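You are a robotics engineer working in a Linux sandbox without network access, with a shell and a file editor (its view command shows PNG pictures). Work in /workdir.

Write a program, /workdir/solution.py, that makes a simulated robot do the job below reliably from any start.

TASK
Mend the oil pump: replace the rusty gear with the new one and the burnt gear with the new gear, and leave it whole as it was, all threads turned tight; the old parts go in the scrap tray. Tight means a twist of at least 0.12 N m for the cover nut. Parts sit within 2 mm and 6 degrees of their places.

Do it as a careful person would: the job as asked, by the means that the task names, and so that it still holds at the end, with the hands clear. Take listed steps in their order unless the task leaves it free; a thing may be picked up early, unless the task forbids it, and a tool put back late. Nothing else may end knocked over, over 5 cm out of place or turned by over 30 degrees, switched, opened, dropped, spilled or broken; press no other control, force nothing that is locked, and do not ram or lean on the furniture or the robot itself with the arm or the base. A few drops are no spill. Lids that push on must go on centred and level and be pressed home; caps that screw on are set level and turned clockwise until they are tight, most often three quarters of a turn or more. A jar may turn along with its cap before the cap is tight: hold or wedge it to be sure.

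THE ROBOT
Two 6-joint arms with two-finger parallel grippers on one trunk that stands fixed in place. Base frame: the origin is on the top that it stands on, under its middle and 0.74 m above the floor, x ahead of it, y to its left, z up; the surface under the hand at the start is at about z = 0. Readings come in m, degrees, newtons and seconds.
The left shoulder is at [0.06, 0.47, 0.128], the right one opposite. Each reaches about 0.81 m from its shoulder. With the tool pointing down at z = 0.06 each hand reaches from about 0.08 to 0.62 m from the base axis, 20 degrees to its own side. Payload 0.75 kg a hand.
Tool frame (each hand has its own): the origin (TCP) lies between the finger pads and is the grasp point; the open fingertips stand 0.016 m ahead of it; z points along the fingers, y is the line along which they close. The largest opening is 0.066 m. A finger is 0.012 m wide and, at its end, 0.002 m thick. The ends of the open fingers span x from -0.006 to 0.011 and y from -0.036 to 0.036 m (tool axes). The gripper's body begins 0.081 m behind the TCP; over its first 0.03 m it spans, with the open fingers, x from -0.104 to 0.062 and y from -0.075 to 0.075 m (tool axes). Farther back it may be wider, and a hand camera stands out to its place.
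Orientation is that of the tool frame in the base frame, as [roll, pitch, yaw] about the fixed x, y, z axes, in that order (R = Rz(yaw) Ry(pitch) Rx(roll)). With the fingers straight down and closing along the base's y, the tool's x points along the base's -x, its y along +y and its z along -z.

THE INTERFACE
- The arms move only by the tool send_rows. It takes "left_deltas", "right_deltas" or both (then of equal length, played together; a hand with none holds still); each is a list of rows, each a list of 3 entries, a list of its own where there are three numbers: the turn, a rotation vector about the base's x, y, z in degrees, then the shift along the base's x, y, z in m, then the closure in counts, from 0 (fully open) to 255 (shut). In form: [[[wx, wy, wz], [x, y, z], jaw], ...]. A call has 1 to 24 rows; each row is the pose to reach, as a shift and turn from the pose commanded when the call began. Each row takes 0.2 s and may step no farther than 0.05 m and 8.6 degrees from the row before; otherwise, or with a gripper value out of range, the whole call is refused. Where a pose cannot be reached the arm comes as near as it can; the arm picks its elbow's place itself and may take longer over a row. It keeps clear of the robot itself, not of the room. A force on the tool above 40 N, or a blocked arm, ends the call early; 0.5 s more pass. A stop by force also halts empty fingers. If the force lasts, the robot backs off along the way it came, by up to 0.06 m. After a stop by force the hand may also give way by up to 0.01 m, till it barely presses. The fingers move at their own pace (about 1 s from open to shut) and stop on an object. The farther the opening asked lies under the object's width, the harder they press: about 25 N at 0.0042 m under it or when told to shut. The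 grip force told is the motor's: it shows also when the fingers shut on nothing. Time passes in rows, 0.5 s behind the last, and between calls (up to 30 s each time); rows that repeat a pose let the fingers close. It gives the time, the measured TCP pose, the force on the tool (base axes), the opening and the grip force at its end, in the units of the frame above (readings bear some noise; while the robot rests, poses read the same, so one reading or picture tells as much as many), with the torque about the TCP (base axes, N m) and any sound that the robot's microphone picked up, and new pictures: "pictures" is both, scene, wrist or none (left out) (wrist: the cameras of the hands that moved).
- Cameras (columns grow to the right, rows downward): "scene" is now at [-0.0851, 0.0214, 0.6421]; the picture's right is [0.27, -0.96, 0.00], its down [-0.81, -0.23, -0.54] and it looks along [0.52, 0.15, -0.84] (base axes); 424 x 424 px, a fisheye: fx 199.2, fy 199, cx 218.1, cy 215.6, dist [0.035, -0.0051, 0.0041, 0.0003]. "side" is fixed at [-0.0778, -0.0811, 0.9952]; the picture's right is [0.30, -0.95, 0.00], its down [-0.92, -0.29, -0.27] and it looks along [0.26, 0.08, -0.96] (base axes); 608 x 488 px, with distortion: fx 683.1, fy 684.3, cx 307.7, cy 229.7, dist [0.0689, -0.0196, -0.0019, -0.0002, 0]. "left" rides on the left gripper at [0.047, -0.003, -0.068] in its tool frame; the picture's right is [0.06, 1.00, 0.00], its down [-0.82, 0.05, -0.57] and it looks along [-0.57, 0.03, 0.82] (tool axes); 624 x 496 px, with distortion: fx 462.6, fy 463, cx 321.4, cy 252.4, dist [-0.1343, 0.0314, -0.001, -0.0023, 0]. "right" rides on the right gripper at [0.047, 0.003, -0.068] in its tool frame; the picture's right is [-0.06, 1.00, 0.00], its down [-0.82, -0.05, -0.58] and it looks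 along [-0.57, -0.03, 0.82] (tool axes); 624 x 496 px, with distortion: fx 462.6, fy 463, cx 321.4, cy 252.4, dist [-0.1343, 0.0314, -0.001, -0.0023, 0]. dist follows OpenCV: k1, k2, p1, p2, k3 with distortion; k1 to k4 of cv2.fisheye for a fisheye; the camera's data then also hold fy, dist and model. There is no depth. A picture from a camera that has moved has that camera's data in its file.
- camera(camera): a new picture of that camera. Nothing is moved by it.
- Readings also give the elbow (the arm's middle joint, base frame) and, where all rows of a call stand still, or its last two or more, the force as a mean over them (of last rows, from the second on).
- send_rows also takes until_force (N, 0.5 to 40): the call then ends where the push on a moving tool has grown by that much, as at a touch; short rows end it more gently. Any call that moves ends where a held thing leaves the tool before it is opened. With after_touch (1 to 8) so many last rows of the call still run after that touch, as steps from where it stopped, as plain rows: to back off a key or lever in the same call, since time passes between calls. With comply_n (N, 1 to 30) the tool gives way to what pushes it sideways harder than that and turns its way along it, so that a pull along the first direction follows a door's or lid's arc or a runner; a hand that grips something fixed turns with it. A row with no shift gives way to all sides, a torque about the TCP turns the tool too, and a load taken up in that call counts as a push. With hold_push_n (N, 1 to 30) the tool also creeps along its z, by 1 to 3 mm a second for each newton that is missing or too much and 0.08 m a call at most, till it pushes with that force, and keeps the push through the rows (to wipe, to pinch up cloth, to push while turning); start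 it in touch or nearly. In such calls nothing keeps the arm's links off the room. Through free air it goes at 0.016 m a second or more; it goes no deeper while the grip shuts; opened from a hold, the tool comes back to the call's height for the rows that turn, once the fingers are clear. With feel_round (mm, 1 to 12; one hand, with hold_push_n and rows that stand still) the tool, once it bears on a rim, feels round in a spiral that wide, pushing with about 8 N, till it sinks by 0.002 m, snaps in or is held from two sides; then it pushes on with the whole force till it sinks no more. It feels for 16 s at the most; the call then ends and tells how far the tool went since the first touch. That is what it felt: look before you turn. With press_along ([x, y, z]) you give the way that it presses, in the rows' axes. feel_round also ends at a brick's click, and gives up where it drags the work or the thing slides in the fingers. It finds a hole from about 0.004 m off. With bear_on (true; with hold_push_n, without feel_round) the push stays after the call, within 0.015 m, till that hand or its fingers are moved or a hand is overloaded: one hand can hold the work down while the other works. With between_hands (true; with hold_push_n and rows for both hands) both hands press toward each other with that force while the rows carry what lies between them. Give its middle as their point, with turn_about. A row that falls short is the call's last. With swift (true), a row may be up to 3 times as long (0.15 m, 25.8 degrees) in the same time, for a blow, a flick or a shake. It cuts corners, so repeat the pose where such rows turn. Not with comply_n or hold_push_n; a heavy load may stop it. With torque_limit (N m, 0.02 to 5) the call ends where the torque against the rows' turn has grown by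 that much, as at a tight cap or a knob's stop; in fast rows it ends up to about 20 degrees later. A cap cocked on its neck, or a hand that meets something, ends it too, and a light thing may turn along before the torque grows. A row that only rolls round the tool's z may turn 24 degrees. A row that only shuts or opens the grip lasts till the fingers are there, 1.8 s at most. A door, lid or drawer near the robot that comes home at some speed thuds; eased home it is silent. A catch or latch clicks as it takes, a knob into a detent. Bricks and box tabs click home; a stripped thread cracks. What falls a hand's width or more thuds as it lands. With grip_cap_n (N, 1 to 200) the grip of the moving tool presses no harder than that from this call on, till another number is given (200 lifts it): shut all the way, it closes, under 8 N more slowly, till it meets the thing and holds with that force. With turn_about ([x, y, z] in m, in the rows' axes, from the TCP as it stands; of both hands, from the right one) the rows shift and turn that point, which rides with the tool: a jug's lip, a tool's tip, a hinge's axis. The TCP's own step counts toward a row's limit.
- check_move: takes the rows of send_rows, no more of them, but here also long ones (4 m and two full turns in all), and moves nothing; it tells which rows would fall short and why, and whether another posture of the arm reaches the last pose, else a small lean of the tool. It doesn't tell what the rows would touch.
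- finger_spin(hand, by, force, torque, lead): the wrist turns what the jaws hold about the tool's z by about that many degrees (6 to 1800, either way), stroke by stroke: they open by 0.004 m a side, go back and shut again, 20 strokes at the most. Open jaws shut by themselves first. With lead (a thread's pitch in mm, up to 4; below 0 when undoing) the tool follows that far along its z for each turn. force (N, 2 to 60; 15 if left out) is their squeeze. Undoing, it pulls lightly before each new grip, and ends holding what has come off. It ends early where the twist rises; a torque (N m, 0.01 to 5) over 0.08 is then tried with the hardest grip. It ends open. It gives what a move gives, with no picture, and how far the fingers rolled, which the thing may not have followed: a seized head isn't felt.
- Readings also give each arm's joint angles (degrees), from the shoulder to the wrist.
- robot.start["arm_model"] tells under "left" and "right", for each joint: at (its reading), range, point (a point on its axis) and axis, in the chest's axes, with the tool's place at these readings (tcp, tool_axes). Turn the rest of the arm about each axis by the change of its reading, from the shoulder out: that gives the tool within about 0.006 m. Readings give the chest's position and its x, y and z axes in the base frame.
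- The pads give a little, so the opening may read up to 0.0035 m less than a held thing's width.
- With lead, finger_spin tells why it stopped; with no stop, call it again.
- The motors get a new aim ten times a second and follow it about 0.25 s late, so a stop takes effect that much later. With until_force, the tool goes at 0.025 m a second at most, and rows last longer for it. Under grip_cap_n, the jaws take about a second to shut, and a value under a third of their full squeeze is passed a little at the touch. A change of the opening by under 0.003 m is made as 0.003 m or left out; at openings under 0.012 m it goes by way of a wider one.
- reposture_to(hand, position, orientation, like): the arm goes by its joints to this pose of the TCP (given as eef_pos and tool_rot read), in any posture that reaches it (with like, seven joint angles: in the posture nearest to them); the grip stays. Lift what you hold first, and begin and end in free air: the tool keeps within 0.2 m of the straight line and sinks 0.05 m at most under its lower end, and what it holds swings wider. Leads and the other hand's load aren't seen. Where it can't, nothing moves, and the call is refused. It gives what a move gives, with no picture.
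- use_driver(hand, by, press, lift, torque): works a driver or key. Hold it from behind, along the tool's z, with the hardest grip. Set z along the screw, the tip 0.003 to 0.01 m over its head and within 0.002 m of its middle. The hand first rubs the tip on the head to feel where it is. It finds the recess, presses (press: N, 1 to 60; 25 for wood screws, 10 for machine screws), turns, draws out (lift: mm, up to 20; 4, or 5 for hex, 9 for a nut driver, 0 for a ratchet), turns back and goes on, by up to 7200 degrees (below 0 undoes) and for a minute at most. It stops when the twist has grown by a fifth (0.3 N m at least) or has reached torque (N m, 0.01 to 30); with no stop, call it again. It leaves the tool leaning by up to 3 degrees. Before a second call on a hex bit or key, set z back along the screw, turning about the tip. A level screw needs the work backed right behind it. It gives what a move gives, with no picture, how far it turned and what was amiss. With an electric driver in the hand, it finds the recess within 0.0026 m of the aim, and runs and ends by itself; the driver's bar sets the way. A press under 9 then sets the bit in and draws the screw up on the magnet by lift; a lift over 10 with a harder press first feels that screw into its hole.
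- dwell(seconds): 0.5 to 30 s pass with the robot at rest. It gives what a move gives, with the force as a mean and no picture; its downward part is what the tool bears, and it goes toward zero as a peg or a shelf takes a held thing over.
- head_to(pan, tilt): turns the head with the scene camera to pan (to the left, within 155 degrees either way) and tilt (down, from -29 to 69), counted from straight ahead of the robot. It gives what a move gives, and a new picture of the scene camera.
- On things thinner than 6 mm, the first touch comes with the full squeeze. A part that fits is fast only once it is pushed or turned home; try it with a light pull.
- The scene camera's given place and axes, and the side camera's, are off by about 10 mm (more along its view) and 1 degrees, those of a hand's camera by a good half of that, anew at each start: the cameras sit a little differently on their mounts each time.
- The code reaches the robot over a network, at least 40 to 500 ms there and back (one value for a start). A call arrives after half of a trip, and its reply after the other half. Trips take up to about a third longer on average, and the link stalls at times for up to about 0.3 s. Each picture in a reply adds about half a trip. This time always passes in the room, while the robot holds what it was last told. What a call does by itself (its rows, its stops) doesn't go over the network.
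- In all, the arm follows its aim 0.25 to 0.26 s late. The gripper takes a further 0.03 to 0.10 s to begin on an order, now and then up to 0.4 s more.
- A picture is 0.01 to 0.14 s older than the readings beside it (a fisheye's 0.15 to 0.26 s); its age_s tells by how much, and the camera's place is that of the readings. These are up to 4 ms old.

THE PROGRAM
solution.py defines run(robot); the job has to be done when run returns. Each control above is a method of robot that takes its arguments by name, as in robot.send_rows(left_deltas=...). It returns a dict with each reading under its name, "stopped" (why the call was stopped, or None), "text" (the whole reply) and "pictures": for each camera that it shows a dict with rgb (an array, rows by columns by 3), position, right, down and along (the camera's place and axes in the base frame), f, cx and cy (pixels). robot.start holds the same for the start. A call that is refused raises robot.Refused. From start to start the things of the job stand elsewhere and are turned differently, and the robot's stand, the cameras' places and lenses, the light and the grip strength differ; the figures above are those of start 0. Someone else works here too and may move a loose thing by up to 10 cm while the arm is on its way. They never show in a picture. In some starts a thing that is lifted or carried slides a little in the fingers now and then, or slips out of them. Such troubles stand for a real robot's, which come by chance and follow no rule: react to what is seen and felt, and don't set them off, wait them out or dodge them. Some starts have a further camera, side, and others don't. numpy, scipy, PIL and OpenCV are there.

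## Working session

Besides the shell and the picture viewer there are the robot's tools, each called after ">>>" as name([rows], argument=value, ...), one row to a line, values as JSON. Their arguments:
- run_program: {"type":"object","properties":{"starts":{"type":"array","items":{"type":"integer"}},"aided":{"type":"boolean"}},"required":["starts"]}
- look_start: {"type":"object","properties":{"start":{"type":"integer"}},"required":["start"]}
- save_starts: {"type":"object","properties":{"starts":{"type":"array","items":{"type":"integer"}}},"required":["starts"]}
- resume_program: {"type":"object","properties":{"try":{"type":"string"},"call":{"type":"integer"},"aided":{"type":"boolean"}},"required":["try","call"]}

Start 0 reads:
t: 0.0
left_eef_pos: [0.3268, 0.1309, 0.2363]
left_tool_rot: [179.4, -0.6, 179.7]
left_ft_force: [-1.1, -0.8, 0.0]
left_moment: [0.02, -0.01, 0.02]
left_finger_gap: 0.066
left_grip_force: 0.1
left_joint angles: [51.7, 15.3, 0.0, 68.1, 0.1, 97.5, 51.4]
left_elbow: [0.1452, 0.3631, 0.4021]
right_eef_pos: [0.3256, -0.1351, 0.2363]
right_tool_rot: [-179.3, -0.7, -179.7]
right_ft_force: [-0.8, 1.0, -1.1]
right_moment: [-0.04, -0.01, -0.01]
right_finger_gap: 0.066
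right_grip_force: 0.0
right_joint angles: [51.6, 14.5, 0.0, 69.3, 0.1, 97.2, 51.2]
right_elbow: [0.1418, -0.3659, 0.404]
chest position: [-0.0002, 0.0001, 0.128]
chest axes: [[1.0, 0.0, 0.0], [0.0, 1.0, 0.0], [0.0, 0.0, 1.0]]
head pan, tilt: [15.9, 57.3]
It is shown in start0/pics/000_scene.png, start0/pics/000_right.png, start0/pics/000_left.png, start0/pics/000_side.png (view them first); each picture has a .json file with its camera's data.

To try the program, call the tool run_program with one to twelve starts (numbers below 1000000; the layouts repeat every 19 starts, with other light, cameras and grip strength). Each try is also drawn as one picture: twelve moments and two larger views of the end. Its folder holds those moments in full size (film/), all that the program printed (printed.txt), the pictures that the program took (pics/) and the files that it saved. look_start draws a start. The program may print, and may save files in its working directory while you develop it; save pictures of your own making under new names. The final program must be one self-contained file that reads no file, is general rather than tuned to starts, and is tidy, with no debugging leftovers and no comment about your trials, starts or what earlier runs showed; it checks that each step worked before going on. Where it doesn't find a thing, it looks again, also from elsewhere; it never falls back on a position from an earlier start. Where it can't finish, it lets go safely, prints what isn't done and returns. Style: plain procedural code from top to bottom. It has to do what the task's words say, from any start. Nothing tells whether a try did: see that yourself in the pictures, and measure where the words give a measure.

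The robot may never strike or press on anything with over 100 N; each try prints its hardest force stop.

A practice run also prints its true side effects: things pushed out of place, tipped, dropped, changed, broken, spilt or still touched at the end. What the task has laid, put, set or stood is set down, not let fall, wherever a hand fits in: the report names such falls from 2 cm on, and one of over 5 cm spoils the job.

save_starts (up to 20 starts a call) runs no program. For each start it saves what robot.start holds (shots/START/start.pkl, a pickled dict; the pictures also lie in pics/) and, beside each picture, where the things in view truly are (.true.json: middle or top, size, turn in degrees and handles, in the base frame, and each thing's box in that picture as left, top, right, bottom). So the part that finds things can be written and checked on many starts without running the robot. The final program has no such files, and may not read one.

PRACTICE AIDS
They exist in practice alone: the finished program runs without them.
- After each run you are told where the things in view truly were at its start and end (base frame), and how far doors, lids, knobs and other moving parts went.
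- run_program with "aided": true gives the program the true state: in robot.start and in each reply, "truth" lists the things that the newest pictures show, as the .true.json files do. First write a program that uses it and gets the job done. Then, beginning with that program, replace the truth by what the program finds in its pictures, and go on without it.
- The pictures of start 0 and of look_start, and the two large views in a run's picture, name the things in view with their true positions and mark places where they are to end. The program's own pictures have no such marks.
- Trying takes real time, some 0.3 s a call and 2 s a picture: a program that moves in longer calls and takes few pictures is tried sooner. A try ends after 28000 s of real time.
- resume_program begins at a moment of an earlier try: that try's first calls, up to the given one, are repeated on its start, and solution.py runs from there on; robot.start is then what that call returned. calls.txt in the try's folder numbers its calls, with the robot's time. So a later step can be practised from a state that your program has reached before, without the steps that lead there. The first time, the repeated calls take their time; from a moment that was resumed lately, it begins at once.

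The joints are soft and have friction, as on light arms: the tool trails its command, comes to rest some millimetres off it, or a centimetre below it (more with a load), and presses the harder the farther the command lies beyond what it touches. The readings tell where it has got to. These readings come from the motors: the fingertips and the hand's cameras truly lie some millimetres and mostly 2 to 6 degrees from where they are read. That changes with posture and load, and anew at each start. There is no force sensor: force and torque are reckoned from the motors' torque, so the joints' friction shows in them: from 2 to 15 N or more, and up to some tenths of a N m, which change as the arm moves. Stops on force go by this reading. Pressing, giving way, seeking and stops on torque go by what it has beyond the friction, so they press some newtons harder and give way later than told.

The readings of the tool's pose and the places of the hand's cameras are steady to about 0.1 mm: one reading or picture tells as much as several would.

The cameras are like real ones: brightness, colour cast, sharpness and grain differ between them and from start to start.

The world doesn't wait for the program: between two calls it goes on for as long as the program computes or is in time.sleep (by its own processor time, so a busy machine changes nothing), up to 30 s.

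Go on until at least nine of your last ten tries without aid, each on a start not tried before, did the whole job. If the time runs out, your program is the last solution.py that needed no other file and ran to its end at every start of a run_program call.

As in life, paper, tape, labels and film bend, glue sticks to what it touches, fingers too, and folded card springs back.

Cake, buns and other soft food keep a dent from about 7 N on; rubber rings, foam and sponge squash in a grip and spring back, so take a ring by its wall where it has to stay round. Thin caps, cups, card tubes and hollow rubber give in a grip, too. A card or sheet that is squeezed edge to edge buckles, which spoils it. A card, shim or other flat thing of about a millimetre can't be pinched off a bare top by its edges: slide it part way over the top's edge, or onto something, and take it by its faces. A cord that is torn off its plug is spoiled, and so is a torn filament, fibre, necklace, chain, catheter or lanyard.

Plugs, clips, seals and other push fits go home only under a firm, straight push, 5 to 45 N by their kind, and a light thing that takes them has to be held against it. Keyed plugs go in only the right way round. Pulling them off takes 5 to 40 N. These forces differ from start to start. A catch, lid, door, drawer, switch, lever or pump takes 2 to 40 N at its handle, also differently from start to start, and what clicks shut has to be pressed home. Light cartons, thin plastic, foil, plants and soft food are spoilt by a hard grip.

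```bash
cd /workdir; ls -laR . | head -50; cat start0/pics/*.json; nproc; free -g; python -V
```

```text
.:
total 16
drwxr-xr-x  4 agent agent 4096 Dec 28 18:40 .
drwxr-xr-x 22 root  root  4096 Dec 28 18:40 ..
drwxr-xr-x  2 agent agent 4096 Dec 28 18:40 pics
drwxr-xr-x  3 agent agent 4096 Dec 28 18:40 start0

./pics:
total 8
drwxr-xr-x 2 agent agent 4096 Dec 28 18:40 .
drwxr-xr-x 4 agent agent 4096 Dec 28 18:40 ..

./start0:
total 12
drwxr-xr-x 3 agent agent 4096 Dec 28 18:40 .
drwxr-xr-x 4 agent agent 4096 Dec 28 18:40 ..
drwxr-xr-x 2 agent agent 4096 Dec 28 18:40 pics

./start0/pics:
total 1376
drwxr-xr-x 2 agent agent   4096 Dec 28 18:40 .
drwxr-xr-x 3 agent agent   4096 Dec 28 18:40 ..
-rw-r--r-- 1 agent agent    277 Jan  1  1970 000_left.json
-rw-r--r-- 1 agent agent 348653 Jan  1  1970 000_left.png
-rw-r--r-- 1 agent agent    279 Jan  1  1970 000_right.json
-rw-r--r-- 1 agent agent 331115 Jan  1  1970 000_right.png
-rw-r--r-- 1 agent agent    274 Jan  1  1970 000_scene.json
-rw-r--r-- 1 agent agent 229731 Jan  1  1970 000_scene.png
-rw-r--r-- 1 agent agent    279 Jan  1  1970 000_side.json
-rw-r--r-- 1 agent agent 464715 Jan  1  1970 000_side.png
{"position": [0.2806, 0.1283, 0.3048], "right": [-0.0528, 0.9985, 0.0121], "down": [0.8221, 0.0366, 0.5682], "along": [0.5669, 0.0399, -0.8229], "f": 462.6, "cx": 321.4, "cy": 252.4, "fy": 463.0, "dist": [-0.1343, 0.0314, -0.001, -0.0023, 0], "model": "radial", "age_s": 0.024}{"position": [0.279, -0.1307, 0.3052], "right": [0.0551, 0.9984, -0.0125], "down": [0.8223, -0.0382, 0.5677], "along": [0.5664, -0.0416, -0.8231], "f": 462.6, "cx": 321.4, "cy": 252.4, "fy": 463.0, "dist": [-0.1343, 0.0314, -0.001, -0.0023, 0], "model": "radial", "age_s": 0.035}{"position": [-0.0851, 0.0214, 0.6421], "right": [0.2744, -0.9616, 0.0],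 "down": [-0.8092, -0.2309, -0.5403], "along": [0.5195, 0.1483, -0.8415], "f": 199.2, "cx": 218.1, "cy": 215.6, "fy": 199.0, "dist": [0.035, -0.0051, 0.0041, 0.0003], "model": "fisheye", "age_s": 0.213}{"position": [-0.0778, -0.0811, 0.9952], "right": [0.299, -0.9542, 0.0], "down": [-0.9193, -0.2881, -0.2681], "along": [0.2558, 0.0802, -0.9634], "f": 683.1, "cx": 307.7, "cy": 229.7, "fy": 684.3, "dist": [0.0689, -0.0196, -0.0019, -0.0002, 0], "model": "radial", "age_s": 0.049}2
               total        used        free      shared  buff/cache   available
Mem:               3           0           3           0           0           3
Swap:              0           0           0
Python 3.13.15
```

View /workdir/start0/pics/000_scene.png

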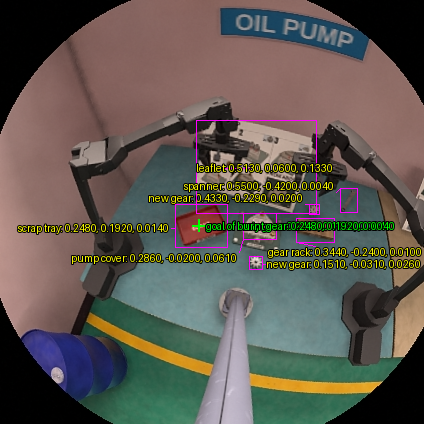

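View /workdir/start0/pics/000_right.png

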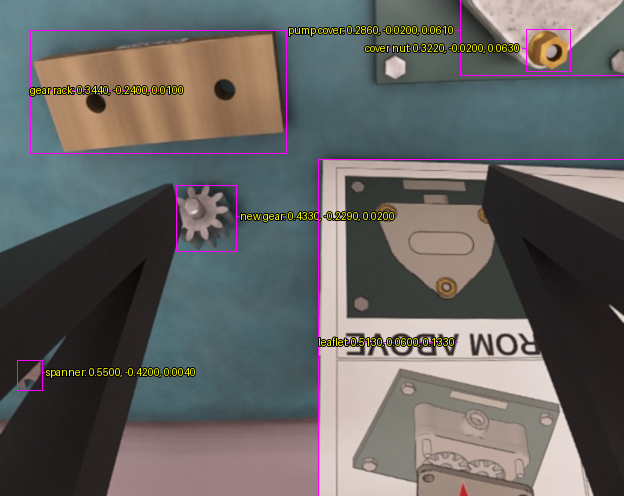

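View /workdir/start0/pics/000_left.png

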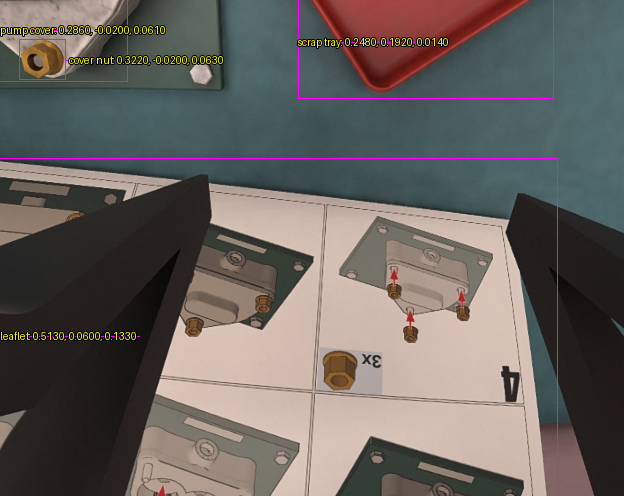

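View /workdir/start0/pics/000_side.png

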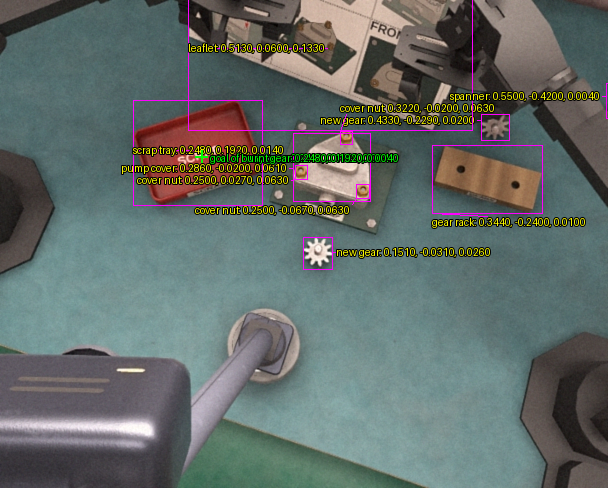

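>>> save_starts(starts=[0,1,2,3,4,5,6,7,8,9,10,11,12,13,14,15,16,17,18])

```text
shots/0: start.pkl, pics/000_scene.true.json, pics/000_right.true.json, pics/000_left.true.json, pics/000_side.true.json
shots/1: start.pkl, pics/000_scene.true.json, pics/000_right.true.json, pics/000_left.true.json, pics/000_side.true.json
shots/2: start.pkl, pics/000_scene.true.json, pics/000_right.true.json, pics/000_left.true.json, pics/000_side.true.json
shots/3: start.pkl, pics/000_scene.true.json, pics/000_right.true.json, pics/000_left.true.json, pics/000_side.true.json
shots/4: start.pkl, pics/000_scene.true.json, pics/000_right.true.json, pics/000_left.true.json, pics/000_side.true.json
shots/5: start.pkl, pics/000_scene.true.json, pics/000_right.true.json, pics/000_left.true.json, pics/000_side.true.json
shots/6: start.pkl, pics/000_scene.true.json, pics/000_right.true.json, pics/000_left.true.json, pics/000_side.true.json
shots/7: start.pkl, pics/000_scene.true.json, pics/000_right.true.json, pics/000_left.true.json, pics/000_side.true.json
shots/8: start.pkl, pics/000_scene.true.json, pics/000_right.true.json, pics/000_left.true.json, pics/000_side.true.json
shots/9: start.pkl, pics/000_scene.true.json, pics/000_right.true.json, pics/000_left.true.json, pics/000_side.true.json
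shots/10: start.pkl, pics/000_scene.true.json, pics/000_right.true.json, pics/000_left.true.json, pics/000_side.true.json
shots/11: start.pkl, pics/000_scene.true.json, pics/000_right.true.json, pics/000_left.true.json, pics/000_side.true.json
shots/12: start.pkl, pics/000_scene.true.json, pics/000_right.true.json, pics/000_left.true.json, pics/000_side.true.json
shots/13: start.pkl, pics/000_scene.true.json, pics/000_right.true.json, pics/000_left.true.json, pics/000_side.true.json
shots/14: start.pkl, pics/000_scene.true.json, pics/000_right.true.json, pics/000_left.true.json, pics/000_side.true.json
shots/15: start.pkl, pics/000_scene.true.json, pics/000_right.true.json, pics/000_left.true.json, pics/000_side.true.json
shots/16: start.pkl, pics/000_scene.true.json, pics/000_right.true.json, pics/000_left.true.json, pics/000_side.true.json
shots/17: start.pkl, pics/000_scene.true.json, pics/000_right.true.json, pics/000_left.true.json, pics/000_side.true.json
shots/18: start.pkl, pics/000_scene.true.json, pics/000_right.true.json, pics/000_left.true.json, pics/000_side.true.json
```

```bash
cd /workdir; ls shots/0 shots/0/pics; cat shots/0/pics/000_scene.true.json; echo; cat shots/0/pics/000_side.true.json; echo; python -c "
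import pickle
d=pickle.load(open('shots/0/start.pkl','rb'))
for k,v in d.items():
    if k=='pictures':
        for c,p in v.items(): print(c,{a:(b if a!='rgb' else b.shape) for a,b in p.items()})
    else: print(k,v)
"; pip list 2>/dev/null
```

```text
shots/0:
pics
start.pkl

shots/0/pics:
000_left.json
000_left.png
000_left.true.json
000_right.json
000_right.png
000_right.true.json
000_scene.json
000_scene.png
000_scene.true.json
000_side.json
000_side.png
000_side.true.json
{"time_s": 0.0, "things": [{"name": "new gear", "centre": [0.151, -0.031, 0.026], "size": [0.042, 0.041, 0.052], "yaw": 170.0, "tilt": 0, "foot_top_z": [0.0, 0.052], "box": [249, 256, 262, 269]}, {"name": "new gear", "centre": [0.433, -0.229, 0.02], "size": [0.042, 0.041, 0.052], "yaw": 92.0, "tilt": 128, "foot_top_z": [-0.012, 0.052], "box": [309, 204, 319, 214]}, {"name": "pump cover", "centre": [0.286, -0.02, 0.061], "size": [0.116, 0.094, 0.025], "yaw": -90.0, "tilt": 0, "foot_top_z": [0.048, 0.073], "box": [243, 213, 276, 239]}, {"name": "cover nut", "centre": [0.25, 0.027, 0.063], "size": [0.018, 0.018, 0.013], "yaw": -90.0, "tilt": 0, "foot_top_z": [0.056, 0.069]}, {"name": "cover nut", "centre": [0.25, -0.067, 0.063], "size": [0.018, 0.018, 0.013], "yaw": -90.0, "tilt": 0, "foot_top_z": [0.056, 0.069]}, {"name": "cover nut", "centre": [0.322, -0.02, 0.063], "size": [0.018, 0.018, 0.013], "yaw": -90.0, "tilt": 0, "foot_top_z": [0.056, 0.069]}, {"name": "scrap tray", "top": [0.248, 0.192, 0.004], "size": [0.156, 0.106], "yaw": -53.0}, {"name": "leaflet", "centre": [0.513, 0.06, 0.133], "size": [0.42, 0.193, 0.265], "yaw": -95.0, "tilt": 0, "foot_top_z": [0.0, 0.265], "box": [196, 120, 316, 213]}, {"name": "gear rack", "centre": [0.344, -0.24, 0.01], "size": [0.15, 0.06, 0.02], "yaw": -90.0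, "tilt": 0, "foot_top_z": [0.0, 0.02], "box": [296, 218, 334, 242]}, {"name": "scrap tray", "centre": [0.248, 0.192, 0.014], "size": [0.17, 0.12, 0.028], "yaw": -53.0, "tilt": 0, "foot_top_z": [0.0, 0.028], "box": [175, 204, 227, 247]}, {"name": "spanner", "centre": [0.55, -0.42, 0.004], "size": [0.184, 0.032, 0.01], "yaw": -30.0, "tilt": 1, "foot_top_z": [-0.002, 0.01], "handles": [[0.55, -0.421, 0.004]], "box": [340, 188, 357, 212]}]}
{"time_s": 0.0, "things": [{"name": "new gear", "centre": [0.151, -0.031, 0.026], "size": [0.042, 0.041, 0.052], "yaw": 170.0, "tilt": 0, "foot_top_z": [0.0, 0.052], "box": [303, 237, 332, 269]}, {"name": "new gear", "centre": [0.433, -0.229, 0.02], "size": [0.042, 0.041, 0.052], "yaw": 92.0, "tilt": 128, "foot_top_z": [-0.012, 0.052], "box": [481, 114, 509, 140]}, {"name": "pump cover", "centre": [0.286, -0.02, 0.061], "size": [0.116, 0.094, 0.025], "yaw": -90.0, "tilt": 0, "foot_top_z": [0.048, 0.073], "box": [293, 133, 370, 201]}, {"name": "cover nut", "centre": [0.25, 0.027, 0.063], "size": [0.018, 0.018, 0.013], "yaw": -90.0, "tilt": 0, "foot_top_z": [0.056, 0.069], "box": [295, 165, 307, 179]}, {"name": "cover nut", "centre": [0.25, -0.067, 0.063], "size": [0.018, 0.018, 0.013], "yaw": -90.0, "tilt": 0, "foot_top_z": [0.056, 0.069], "box": [356, 184, 369, 198]}, {"name": "cover nut", "centre": [0.322, -0.02, 0.063], "size": [0.018, 0.018, 0.013], "yaw": -90.0, "tilt": 0, "foot_top_z": [0.056, 0.069], "box": [340, 131, 352, 144]}, {"name": "scrap tray", "top": [0.248, 0.192, 0.004], "size": [0.156, 0.106], "yaw": -53.0}, {"name": "leaflet", "centre": [0.513, 0.06, 0.133], "size": [0.42, 0.193, 0.265], "yaw": -95.0, "tilt": 0, "foot_top_z": [0.0, 0.265], "box": [188, -33, 472, 130]}, {"name": "gear rack", "centre": [0.344, -0.24, 0.01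], "size": [0.15, 0.06, 0.02], "yaw": -90.0, "tilt": 0, "foot_top_z": [0.0, 0.02], "box": [432, 145, 542, 213]}, {"name": "scrap tray", "centre": [0.248, 0.192, 0.014], "size": [0.17, 0.12, 0.028], "yaw": -53.0, "tilt": 0, "foot_top_z": [0.0, 0.028], "box": [133, 100, 262, 205]}, {"name": "spanner", "centre": [0.55, -0.42, 0.004], "size": [0.184, 0.032, 0.01], "yaw": -30.0, "tilt": 1, "foot_top_z": [-0.002, 0.01], "handles": [[0.55, -0.421, 0.004]], "box": [606, 83, 637, 118]}]}
stopped None
text t: 0.0
left_eef_pos: [0.3268, 0.1309, 0.2363]
left_tool_rot: [179.4, -0.6, 179.7]
left_ft_force: [-1.1, -0.8, 0.0]
left_moment: [0.02, -0.01, 0.02]
left_finger_gap: 0.066
left_grip_force: 0.1
left_joint angles: [51.7, 15.3, 0.0, 68.1, 0.1, 97.5, 51.4]
left_elbow: [0.1452, 0.3631, 0.4021]
right_eef_pos: [0.3256, -0.1351, 0.2363]
right_tool_rot: [-179.3, -0.7, -179.7]
right_ft_force: [-0.8, 1.0, -1.1]
right_moment: [-0.04, -0.01, -0.01]
right_finger_gap: 0.066
right_grip_force: 0.0
right_joint angles: [51.6, 14.5, 0.0, 69.3, 0.1, 97.2, 51.2]
right_elbow: [0.1418, -0.3659, 0.404]
chest position: [-0.0002, 0.0001, 0.128]
chest axes: [[1.0, 0.0, 0.0], [0.0, 1.0, 0.0], [0.0, 0.0, 1.0]]
head pan, tilt: [15.9, 57.3]
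t 0.0
left_eef_pos [0.3268, 0.1309, 0.2363]
left_tool_rot [179.4, -0.6, 179.7]
left_ft_force [-1.1, -0.8, 0.0]
left_moment [0.02, -0.01, 0.02]
left_finger_gap 0.066
left_grip_force 0.1
left_joint angles [51.7, 15.3, 0.0, 68.1, 0.1, 97.5, 51.4]
left_elbow [0.1452, 0.3631, 0.4021]
right_eef_pos [0.3256, -0.1351, 0.2363]
right_tool_rot [-179.3, -0.7, -179.7]
right_ft_force [-0.8, 1.0, -1.1]
right_moment [-0.04, -0.01, -0.01]
right_finger_gap 0.066
right_grip_force 0.0
right_joint angles [51.6, 14.5, 0.0, 69.3, 0.1, 97.2, 51.2]
right_elbow [0.1418, -0.3659, 0.404]
chest position [-0.0002, 0.0001, 0.128]
chest axes [[1.0, 0.0, 0.0], [0.0, 1.0, 0.0], [0.0, 0.0, 1.0]]
head pan, tilt [15.9, 57.3]
scene {'position': array([-0.0851,  0.0214,  0.6421]), 'right': array([ 0.2744, -0.9616,  0.    ]), 'down': array([-0.8092, -0.2309, -0.5403]), 'along': array([ 0.5195,  0.1483, -0.8415]), 'f': 199.2, 'cx': 218.1, 'cy': 215.6, 'fy': 199.0, 'dist': array([ 0.035 , -0.0051,  0.0041,  0.0003]), 'model': 'fisheye', 'age_s': 0.213, 'rgb': (424, 424, 3)}
right {'position': array([ 0.279 , -0.1307,  0.3052]), 'right': array([ 0.0551,  0.9984, -0.0125]), 'down': array([ 0.8223, -0.0382,  0.5677]), 'along': array([ 0.5664, -0.0416, -0.8231]), 'f': 462.6, 'cx': 321.4, 'cy': 252.4, 'fy': 463.0, 'dist': array([-0.1343,  0.0314, -0.001 , -0.0023,  0.    ]), 'model': 'radial', 'age_s': 0.035, 'rgb': (496, 624, 3)}
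left {'position': array([0.2806, 0.1283, 0.3048]), 'right': array([-0.0528,  0.9985,  0.0121]), 'down': array([0.8221, 0.0366, 0.5682]), 'along': array([ 0.5669,  0.0399, -0.8229]), 'f': 462.6, 'cx': 321.4, 'cy': 252.4, 'fy': 463.0, 'dist': array([-0.1343,  0.0314, -0.001 , -0.0023,  0.    ]), 'model': 'radial', 'age_s': 0.024, 'rgb': (496, 624, 3)}
side {'position': array([-0.0778, -0.0811,  0.9952]), 'right': array([ 0.299 , -0.9542,  0.    ]), 'down': array([-0.9193, -0.2881, -0.2681]), 'along': array([ 0.2558,  0.0802, -0.9634]), 'f': 683.1, 'cx': 307.7, 'cy': 229.7, 'fy': 684.3, 'dist': array([ 0.0689, -0.0196, -0.0019, -0.0002,  0.    ]), 'model': 'radial', 'age_s': 0.049, 'rgb': (488, 608, 3)}
arm_model {'left': {'at': [51.74, 15.34, 0.01, 68.07, 0.12, 97.49, 51.38], 'range': [[-175.0, 175.0], [-104.0, 70.0], [0.0, 0.0], [2.0, 178.0], [-175.0, 175.0], [-105.0, 126.0], [-175.0, 175.0]], 'point': [[0.06, 0.47, -0.048], [0.06, 0.47, 0.0], [0.06, 0.47, 0.0], [0.1447, 0.3626, 0.2736], [0.2677, 0.2066, 0.2965], [0.3292, 0.1285, 0.308], [0.328, 0.1297, 0.2033]], 'axis': [[0.0, 0.0, -1.0], [0.7853, 0.6192, 0.0], [0.0, 0.0, 0.0], [0.7853, 0.6192, 0.0], [-0.6151, 0.7801, -0.1147], [0.7854, 0.619, -0.0021], [0.0114, -0.0111, 0.9999]], 'slides': [False, False, False, False, False, False, False], 'tcp': [0.327, 0.1308, 0.1083], 'tool_axes': [[-0.9999, 0.0058, 0.0107], [0.006, 0.9999, 0.0111], [-0.0106, 0.0111, -0.9999]]}, 'right': {'at': [51.57, 14.48, 0.0, 69.34, 0.09, 97.18, 51.23], 'range': [[-175.0, 175.0], [-104.0, 70.0], [0.0, 0.0], [2.0, 178.0], [-175.0, 175.0], [-105.0, 126.0], [-175.0, 175.0]], 'point': [[0.06, -0.47, -0.048], [0.06, -0.47, 0.0], [0.06, -0.47, 0.0], [0.1425, -0.3661, 0.2756], [0.266, -0.2103, 0.2971], [0.3278, -0.1324, 0.3079], [0.3266, -0.1338, 0.2032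]], 'axis': [[0.0, 0.0, 1.0], [-0.7834, 0.6215, 0.0], [0.0, 0.0, 0.0], [-0.7834, 0.6215, 0.0], [0.6179, 0.7788, 0.1076], [-0.7835, 0.6214, 0.0016], [-0.0121, -0.0128, -0.9998]], 'slides': [False, False, False, False, False, False, False], 'tcp': [0.3255, -0.135, 0.1082], 'tool_axes': [[-0.9999, -0.0053, 0.0114], [-0.0055, 0.9999, -0.0127], [-0.0113, -0.0127, -0.9999]]}}
```

```bash
cd /workdir; python -c "
import json,glob
for s in range(19):
    print('---',s)
    seen={}
    for f in sorted(glob.glob(f'shots/{s}/pics/*.true.json')):
        d=json.load(open(f))
        L=d if isinstance(d,list) else d.get('things',d)
        for t in L:
            t=dict(t); t.pop('box',None);t.pop('box_px',None)
            k=json.dumps(t)
            if k not in seen: seen[k]=1
    for k in sorted(seen): print(k)
" | head -120
```

```text
--- 0
{"name": "cover nut", "centre": [0.25, -0.067, 0.063], "size": [0.018, 0.018, 0.013], "yaw": -90.0, "tilt": 0, "foot_top_z": [0.056, 0.069]}
{"name": "cover nut", "centre": [0.25, 0.027, 0.063], "size": [0.018, 0.018, 0.013], "yaw": -90.0, "tilt": 0, "foot_top_z": [0.056, 0.069]}
{"name": "cover nut", "centre": [0.322, -0.02, 0.063], "size": [0.018, 0.018, 0.013], "yaw": -90.0, "tilt": 0, "foot_top_z": [0.056, 0.069]}
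{"name": "gear rack", "centre": [0.344, -0.24, 0.01], "size": [0.15, 0.06, 0.02], "yaw": -90.0, "tilt": 0, "foot_top_z": [0.0, 0.02]}
{"name": "leaflet", "centre": [0.513, 0.06, 0.133], "size": [0.42, 0.193, 0.265], "yaw": -95.0, "tilt": 0, "foot_top_z": [0.0, 0.265]}
{"name": "new gear", "centre": [0.151, -0.031, 0.026], "size": [0.042, 0.041, 0.052], "yaw": 170.0, "tilt": 0, "foot_top_z": [0.0, 0.052]}
{"name": "new gear", "centre": [0.433, -0.229, 0.02], "size": [0.042, 0.041, 0.052], "yaw": 92.0, "tilt": 128, "foot_top_z": [-0.012, 0.052]}
{"name": "pump cover", "centre": [0.286, -0.02, 0.061], "size": [0.116, 0.094, 0.025], "yaw": -90.0, "tilt": 0, "foot_top_z": [0.048, 0.073]}
{"name": "scrap tray", "centre": [0.248, 0.192, 0.014], "size": [0.17, 0.12, 0.028], "yaw": -53.0, "tilt": 0, "foot_top_z": [0.0, 0.028]}
{"name": "scrap tray", "top": [0.248, 0.192, 0.004], "size": [0.156, 0.106], "yaw": -53.0}
{"name": "spanner", "centre": [0.55, -0.42, 0.004], "size": [0.184, 0.032, 0.01], "yaw": -30.0, "tilt": 1, "foot_top_z": [-0.002, 0.01], "handles": [[0.55, -0.421, 0.004]]}
--- 1
{"name": "cover nut", "centre": [0.2, -0.017, 0.063], "size": [0.018, 0.018, 0.013], "yaw": -90.0, "tilt": 0, "foot_top_z": [0.056, 0.069]}
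{"name": "cover nut", "centre": [0.2, 0.077, 0.063], "size": [0.018, 0.018, 0.013], "yaw": -90.0, "tilt": 0, "foot_top_z": [0.056, 0.069]}
{"name": "cover nut", "centre": [0.272, 0.03, 0.063], "size": [0.018, 0.018, 0.013], "yaw": -90.0, "tilt": 0, "foot_top_z": [0.056, 0.069]}
{"name": "gear rack", "centre": [0.295, -0.19, 0.01], "size": [0.15, 0.06, 0.02], "yaw": -90.0, "tilt": 0, "foot_top_z": [0.0, 0.02]}
{"name": "leaflet", "centre": [0.495, -0.024, 0.133], "size": [0.42, 0.193, 0.265], "yaw": -88.0, "tilt": 0, "foot_top_z": [0.0, 0.265]}
{"name": "new gear", "centre": [0.148, -0.071, 0.026], "size": [0.042, 0.041, 0.052], "yaw": -86.0, "tilt": 0, "foot_top_z": [0.0, 0.052]}
{"name": "new gear", "centre": [0.155, -0.152, 0.026], "size": [0.042, 0.041, 0.052], "yaw": 172.0, "tilt": 0, "foot_top_z": [0.0, 0.052]}
{"name": "pump cover", "centre": [0.236, 0.03, 0.061], "size": [0.116, 0.094, 0.025], "yaw": -90.0, "tilt": 0, "foot_top_z": [0.048, 0.073]}
{"name": "scrap tray", "centre": [0.157, 0.25, 0.014], "size": [0.17, 0.12, 0.028], "yaw": -117.0, "tilt": 0, "foot_top_z": [0.0, 0.028]}
{"name": "scrap tray", "top": [0.157, 0.25, 0.004], "size": [0.156, 0.106], "yaw": -117.0}
{"name": "spanner", "centre": [0.5, -0.37, 0.004], "size": [0.184, 0.032, 0.01], "yaw": -30.0, "tilt": 1, "foot_top_z": [-0.002, 0.01], "handles": [[0.501, -0.371, 0.004]]}
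--- 2
{"name": "cover nut", "centre": [0.2, -0.067, 0.063], "size": [0.018, 0.018, 0.013], "yaw": -90.0, "tilt": 0, "foot_top_z": [0.056, 0.069]}
{"name": "cover nut", "centre": [0.2, 0.027, 0.063], "size": [0.018, 0.018, 0.013], "yaw": -90.0, "tilt": 0, "foot_top_z": [0.056, 0.069]}
{"name": "cover nut", "centre": [0.272, -0.02, 0.063], "size": [0.018, 0.018, 0.013], "yaw": -90.0, "tilt": 0, "foot_top_z": [0.056, 0.069]}
{"name": "gear rack", "centre": [0.295, -0.24, 0.01], "size": [0.15, 0.06, 0.02], "yaw": -90.0, "tilt": 0, "foot_top_z": [0.0, 0.02]}
{"name": "leaflet", "centre": [0.483, 0.081, 0.133], "size": [0.42, 0.193, 0.265], "yaw": -91.0, "tilt": 0, "foot_top_z": [0.0, 0.265]}
{"name": "new gear", "centre": [0.267, -0.372, 0.026], "size": [0.042, 0.041, 0.052], "yaw": -173.0, "tilt": 0, "foot_top_z": [0.0, 0.052]}
{"name": "new gear", "centre": [0.379, -0.22, 0.026], "size": [0.042, 0.041, 0.052], "yaw": -47.0, "tilt": 0, "foot_top_z": [0.0, 0.052]}
{"name": "pump cover", "centre": [0.236, -0.02, 0.061], "size": [0.116, 0.094, 0.025], "yaw": -90.0, "tilt": 0, "foot_top_z": [0.048, 0.073]}
{"name": "scrap tray", "centre": [0.193, 0.185, 0.014], "size": [0.17, 0.12, 0.028], "yaw": -69.0, "tilt": 0, "foot_top_z": [0.0, 0.028]}
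{"name": "scrap tray", "top": [0.193, 0.185, 0.004], "size": [0.156, 0.106], "yaw": -69.0}
{"name": "spanner", "centre": [0.5, -0.42, 0.004], "size": [0.184, 0.032, 0.01], "yaw": -30.0, "tilt": 1, "foot_top_z": [-0.002, 0.01], "handles": [[0.5, -0.421, 0.004]]}
--- 3
{"name": "cover nut", "centre": [0.15, -0.023, 0.063], "size": [0.018, 0.018, 0.013], "yaw": -90.0, "tilt": 0, "foot_top_z": [0.056, 0.069]}
{"name": "cover nut", "centre": [0.15, -0.117, 0.063], "size": [0.018, 0.018, 0.013], "yaw": -90.0, "tilt": 0, "foot_top_z": [0.056, 0.069]}
{"name": "cover nut", "centre": [0.222, -0.07, 0.063], "size": [0.018, 0.018, 0.013], "yaw": -90.0, "tilt": 0, "foot_top_z": [0.056, 0.069]}
{"name": "gear rack", "centre": [0.245, -0.29, 0.01], "size": [0.15, 0.06, 0.02], "yaw": -90.0, "tilt": 0, "foot_top_z": [0.0, 0.02]}
{"name": "leaflet", "centre": [0.447, 0.055, 0.133], "size": [0.42, 0.193, 0.265], "yaw": -97.0, "tilt": 0, "foot_top_z": [0.0, 0.265]}
{"name": "new gear", "centre": [0.177, -0.242, 0.026], "size": [0.042, 0.041, 0.052], "yaw": -94.0, "tilt": 0, "foot_top_z": [0.0, 0.052]}
{"name": "new gear", "centre": [0.212, -0.419, 0.026], "size": [0.042, 0.041, 0.052], "yaw": 168.0, "tilt": 0, "foot_top_z": [0.0, 0.052]}
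{"name": "pump cover", "centre": [0.186, -0.07, 0.061], "size": [0.116, 0.094, 0.025], "yaw": -90.0, "tilt": 0, "foot_top_z": [0.048, 0.073]}
{"name": "scrap tray", "centre": [0.213, 0.152, 0.014], "size": [0.17, 0.12, 0.028], "yaw": -84.0, "tilt": 0, "foot_top_z": [0.0, 0.028]}
{"name": "scrap tray", "top": [0.213, 0.152, 0.004], "size": [0.156, 0.106], "yaw": -84.0}
{"name": "spanner", "centre": [0.45, -0.47, 0.004], "size": [0.184, 0.032, 0.01], "yaw": -30.0, "tilt": 1, "foot_top_z": [-0.002, 0.01], "handles": [[0.451, -0.471, 0.004]]}
--- 4
{"name": "cover nut", "centre": [0.2, -0.023, 0.063], "size": [0.018, 0.018, 0.013], "yaw": -90.0, "tilt": 0, "foot_top_z": [0.056, 0.069]}
{"name": "cover nut", "centre": [0.2, -0.117, 0.063], "size": [0.018, 0.018, 0.013], "yaw": -90.0, "tilt": 0, "foot_top_z": [0.056, 0.069]}
{"name": "cover nut", "centre": [0.272, -0.07, 0.063], "size": [0.018, 0.018, 0.013], "yaw": -90.0, "tilt": 0, "foot_top_z": [0.056, 0.069]}
{"name": "gear rack", "centre": [0.295, -0.29, 0.01], "size": [0.15, 0.06, 0.02], "yaw": -90.0, "tilt": 0, "foot_top_z": [0.0, 0.02]}
{"name": "leaflet", "centre": [0.483, -0.029, 0.133], "size": [0.42, 0.193, 0.265], "yaw": -96.0, "tilt": 0, "foot_top_z": [0.0, 0.265]}
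{"name": "new gear", "centre": [0.102, -0.188, 0.026], "size": [0.042, 0.041, 0.052], "yaw": 59.0, "tilt": 0, "foot_top_z": [0.0, 0.052]}
{"name": "new gear", "centre": [0.206, -0.408, 0.026], "size": [0.042, 0.041, 0.052], "yaw": -166.0, "tilt": 0, "foot_top_z": [0.0, 0.052]}
{"name": "pump cover", "centre": [0.236, -0.07, 0.061], "size": [0.116, 0.094, 0.025], "yaw": -90.0, "tilt": 0, "foot_top_z": [0.048, 0.073]}
{"name": "scrap tray", "centre": [0.276, 0.17, 0.014], "size": [0.17, 0.12, 0.028], "yaw": -80.0, "tilt": 0, "foot_top_z": [0.0, 0.028]}
{"name": "scrap tray", "top": [0.276, 0.17, 0.004], "size": [0.156, 0.106], "yaw": -80.0}
{"name": "spanner", "centre": [0.5, -0.47, 0.004], "size": [0.184, 0.032, 0.01], "yaw": -30.0, "tilt": 1, "foot_top_z": [-0.002, 0.01], "handles": [[0.5, -0.471, 0.004]]}
--- 5
{"name": "cover nut", "centre": [0.2, -0.023, 0.063], "size": [0.018, 0.018, 0.013], "yaw": -90.0, "tilt": 0, "foot_top_z": [0.056, 0.069]}
{"name": "cover nut", "centre": [0.2, -0.117, 0.063], "size": [0.018, 0.018, 0.013], "yaw": -90.0, "tilt": 0, "foot_top_z": [0.056, 0.069]}
{"name": "cover nut", "centre": [0.272, -0.07, 0.063], "size": [0.018, 0.018, 0.013], "yaw": -90.0, "tilt": 0, "foot_top_z": [0.056, 0.069]}
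{"name": "gear rack", "centre": [0.295, -0.29, 0.01], "size": [0.15, 0.06, 0.02], "yaw": -90.0, "tilt": 0, "foot_top_z": [0.0, 0.02]}
{"name": "leaflet", "centre": [0.472, -0.001, 0.133], "size": [0.42, 0.193, 0.265], "yaw": -84.0, "tilt": 0, "foot_top_z": [0.0, 0.265]}
{"name": "new gear", "centre": [0.149, -0.127, 0.026], "size": [0.042, 0.041, 0.052], "yaw": 156.0, "tilt": 0, "foot_top_z": [0.0, 0.052]}
{"name": "new gear", "centre": [0.472, -0.271, 0.026], "size": [0.042, 0.041, 0.052], "yaw": 108.0, "tilt": 0, "foot_top_z": [0.0, 0.052]}
{"name": "pump cover", "centre": [0.236, -0.07, 0.061], "size": [0.116, 0.094, 0.025], "yaw": -90.0, "tilt": 0, "foot_top_z": [0.048, 0.073]}
{"name": "scrap tray", "centre": [0.176, 0.165, 0.014], "size": [0.17, 0.12, 0.028], "yaw": -115.0, "tilt": 0, "foot_top_z": [0.0, 0.028]}
{"name": "scrap tray", "top": [0.176, 0.165, 0.004], "size": [0.156, 0.106], "yaw": -115.0}
{"name": "spanner", "centre": [0.5, -0.47, 0.004], "size": [0.184, 0.032, 0.01], "yaw": -30.0, "tilt": 1, "foot_top_z": [-0.002, 0.01], "handles": [[0.501, -0.471, 0.004]]}
--- 6
{"name": "cover nut", "centre": [0.1, -0.023, 0.063], "size": [0.018, 0.018, 0.013], "yaw": -90.0, "tilt": 0, "foot_top_z": [0.056, 0.069]}
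{"name": "cover nut", "centre": [0.1, -0.117, 0.063], "size": [0.018, 0.018, 0.013], "yaw": -90.0, "tilt": 0, "foot_top_z": [0.056, 0.069]}
{"name": "cover nut", "centre": [0.172, -0.07, 0.063], "size": [0.018, 0.018, 0.013], "yaw": -90.0, "tilt": 0, "foot_top_z": [0.056, 0.069]}
{"name": "gear rack", "centre": [0.195, -0.29, 0.01], "size": [0.15, 0.06, 0.02], "yaw": -90.0, "tilt": 0, "foot_top_z": [0.0, 0.02]}
{"name": "leaflet", "centre": [0.366, -0.044, 0.133], "size": [0.42, 0.193, 0.265], "yaw": -88.0, "tilt": 0, "foot_top_z": [0.0, 0.265]}
{"name": "new gear", "centre": [0.079, -0.203, 0.026], "size": [0.042, 0.041, 0.052], "yaw": -137.0, "tilt": 0, "foot_top_z": [0.0, 0.052]}
{"name": "new gear", "centre": [0.267, -0.335, 0.026], "size": [0.042, 0.041, 0.052], "yaw": -165.0, "tilt": 0, "foot_top_z": [0.0, 0.052]}
{"name": "pump cover", "centre": [0.136, -0.07, 0.061], "size": [0.116, 0.094, 0.025], "yaw": -90.0, "tilt": 0, "foot_top_z": [0.048, 0.073]}
{"name": "scrap tray", "centre": [0.106, 0.203, 0.014], "size": [0.17, 0.12, 0.028], "yaw": -100.0, "tilt": 0, "foot_top_z": [0.0, 0.028]}
{"name": "scrap tray", "top": [0.106, 0.203, 0.004], "size": [0.156, 0.106], "yaw": -100.0}
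{"name": "spanner", "centre": [0.4, -0.47, 0.004], "size": [0.184, 0.032, 0.01], "yaw": -30.0, "tilt": 1, "foot_top_z": [-0.002, 0.01], "handles": [[0.4, -0.471, 0.004]]}
--- 7
{"name": "cover nut", "centre": [0.25, -0.067, 0.063], "size": [0.018, 0.018, 0.013], "yaw": -90.0, "tilt": 0, "foot_top_z": [0.056, 0.069]}
{"name": "cover nut", "centre": [0.25, 0.027, 0.063], "size": [0.018, 0.018, 0.013], "yaw": -90.0, "tilt": 0, "foot_top_z": [0.056, 0.069]}
{"name": "cover nut", "centre": [0.322, -0.02, 0.063], "size": [0.018, 0.018, 0.013], "yaw": -90.0, "tilt": 0, "foot_top_z": [0.056, 0.069]}
{"name": "gear rack", "centre": [0.345, -0.24, 0.01], "size": [0.15, 0.06, 0.02], "yaw": -90.0, "tilt": 0, "foot_top_z": [0.0, 0.02]}
{"name": "leaflet", "centre": [0.538, 0.065, 0.133], "size": [0.42, 0.193, 0.265], "yaw": -79.0, "tilt": 0, "foot_top_z": [0.0, 0.265]}
{"name": "new gear", "centre": [0.169, -0.224, 0.026], "size": [0.042, 0.041, 0.052], "yaw": -173.0, "tilt": 0, "foot_top_z": [0.0, 0.052]}
{"name": "new gear", "centre": [0.529, -0.205, 0.026], "size": [0.042, 0.041, 0.052], "yaw": 162.0, "tilt": 0, "foot_top_z": [0.0, 0.052]}
{"name": "pump cover", "centre": [0.286, -0.02, 0.061], "size": [0.116, 0.094, 0.025], "yaw": -90.0, "tilt": 0, "foot_top_z": [0.048, 0.073]}
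{"name": "scrap tray", "centre": [0.259, 0.198, 0.014], "size": [0.17, 0.12, 0.028], "yaw": -55.0, "tilt": 0, "foot_top_z": [0.0, 0.028]}
{"name": "scrap tray", "top": [0.259, 0.198, 0.004], "size": [0.156, 0.106], "yaw": -55.0}
--- 8
{"name": "cover nut", "centre": [0.15, -0.023, 0.063], "size": [0.018, 0.018, 0.013], "yaw": -90.0, "tilt": 0, "foot_top_z": [0.056, 0.069]}
{"name": "cover nut", "centre": [0.15, -0.117, 0.063], "size": [0.018, 0.018, 0.013], "yaw": -90.0, "tilt": 0, "foot_top_z": [0.056, 0.069]}
{"name": "cover nut", "centre": [0.222, -0.07, 0.063], "size": [0.018, 0.018, 0.013], "yaw": -90.0, "tilt": 0, "foot_top_z": [0.056, 0.069]}
{"name": "gear rack", "centre": [0.245, -0.29, 0.01], "size": [0.15, 0.06, 0.02], "yaw": -90.0, "tilt": 0, "foot_top_z": [0.0, 0.02]}
{"name": "leaflet", "centre": [0.431, -0.17, 0.133], "size": [0.42, 0.193, 0.265], "yaw": -97.0, "tilt": 0, "foot_top_z": [0.0, 0.265]}
{"name": "new gear", "centre": [0.078, -0.342, 0.026], "size": [0.042, 0.041, 0.052], "yaw": -149.0, "tilt": 0, "foot_top_z": [0.0, 0.052]}
{"name": "new gear", "centre": [0.16, -0.298, 0.026], "size": [0.042, 0.041, 0.052], "yaw": 150.0, "tilt": 0, "foot_top_z": [0.0, 0.052]}
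{"name": "pump cover", "centre": [0.186, -0.07, 0.061], "size": [0.116, 0.094, 0.025], "yaw": -90.0, "tilt": 0, "foot_top_z": [0.048, 0.073]}
{"name": "scrap tray", "centre": [0.198, 0.153, 0.014], "size": [0.17, 0.12, 0.028], "yaw": -104.0, "tilt": 0, "foot_top_z": [0.0, 0.028]}
{"name": "scrap tray", "top": [0.198, 0.153, 0.004], "size": [0.156, 0.106], "yaw": -104.0}
{"name": "spanner", "centre": [0.45, -0.47, 0.004], "size": [0.184, 0.032, 0.01], "yaw": -30.0, "tilt": 1, "foot_top_z": [-0.002, 0.01], "handles": [[0.45, -0.471, 0.004]]}
--- 9
{"name": "cover nut", "centre": [0.3, -0.023, 0.063], "size": [0.018, 0.018, 0.013], "yaw": -90.0, "tilt": 0, "foot_top_z": [0.056, 0.069]}
{"name": "cover nut", "centre": [0.3, -0.117, 0.063], "size": [0.018, 0.018, 0.013], "yaw": -90.0, "tilt": 0, "foot_top_z": [0.056, 0.069]}
{"name": "cover nut", "centre": [0.372, -0.07, 0.063], "size": [0.018, 0.018, 0.013], "yaw": -90.0, "tilt": 0, "foot_top_z": [0.056, 0.069]}
{"name": "gear rack", "centre": [0.395, -0.29, 0.01], "size": [0.15, 0.06, 0.02], "yaw": -90.0, "tilt": 0, "foot_top_z": [0.0, 0.02]}
{"name": "leaflet", "centre": [0.619, -0.042, 0.133], "size": [0.42, 0.193, 0.265], "yaw": -89.0, "tilt": 0, "foot_top_z": [0.0, 0.265]}
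{"name": "new gear", "centre": [0.121, -0.111, 0.026], "size": [0.042, 0.041, 0.052], "yaw": -49.0, "tilt": 0, "foot_top_z": [0.0, 0.052]}
{"name": "new gear", "centre": [0.296, -0.277, 0.026], "size": [0.042, 0.041, 0.052], "yaw": 179.0, "tilt": 0, "foot_top_z": [0.0, 0.052]}
{"name": "pump cover", "centre": [0.336, -0.07, 0.061], "size": [0.116, 0.094, 0.025], "yaw": -90.0, "tilt": 0, "foot_top_z": [0.048, 0.073]}
{"name": "scrap tray", "centre": [0.32, 0.17, 0.014], "size": [0.17, 0.12, 0.028], "yaw": -54.0, "tilt": 0, "foot_top_z": [0.0, 0.028]}
{"name": "scrap tray", "top": [0.32, 0.17, 0.004], "size": [0.156, 0.106], "yaw": -54.0}
--- 10
{"name": "cover nut", "centre": [0.2, -0.023, 0.063], "size": [0.018, 0.018, 0.013], "yaw": -90.0, "tilt": 0, "foot_top_z": [0.056, 0.069]}Traceback (most recent call last):
  File "<string>", line 13, in <module>
    for k in sorted(seen): print(k)
                           ~~~~~^^^
BrokenPipeError: [Errno 32] Broken pipe
```

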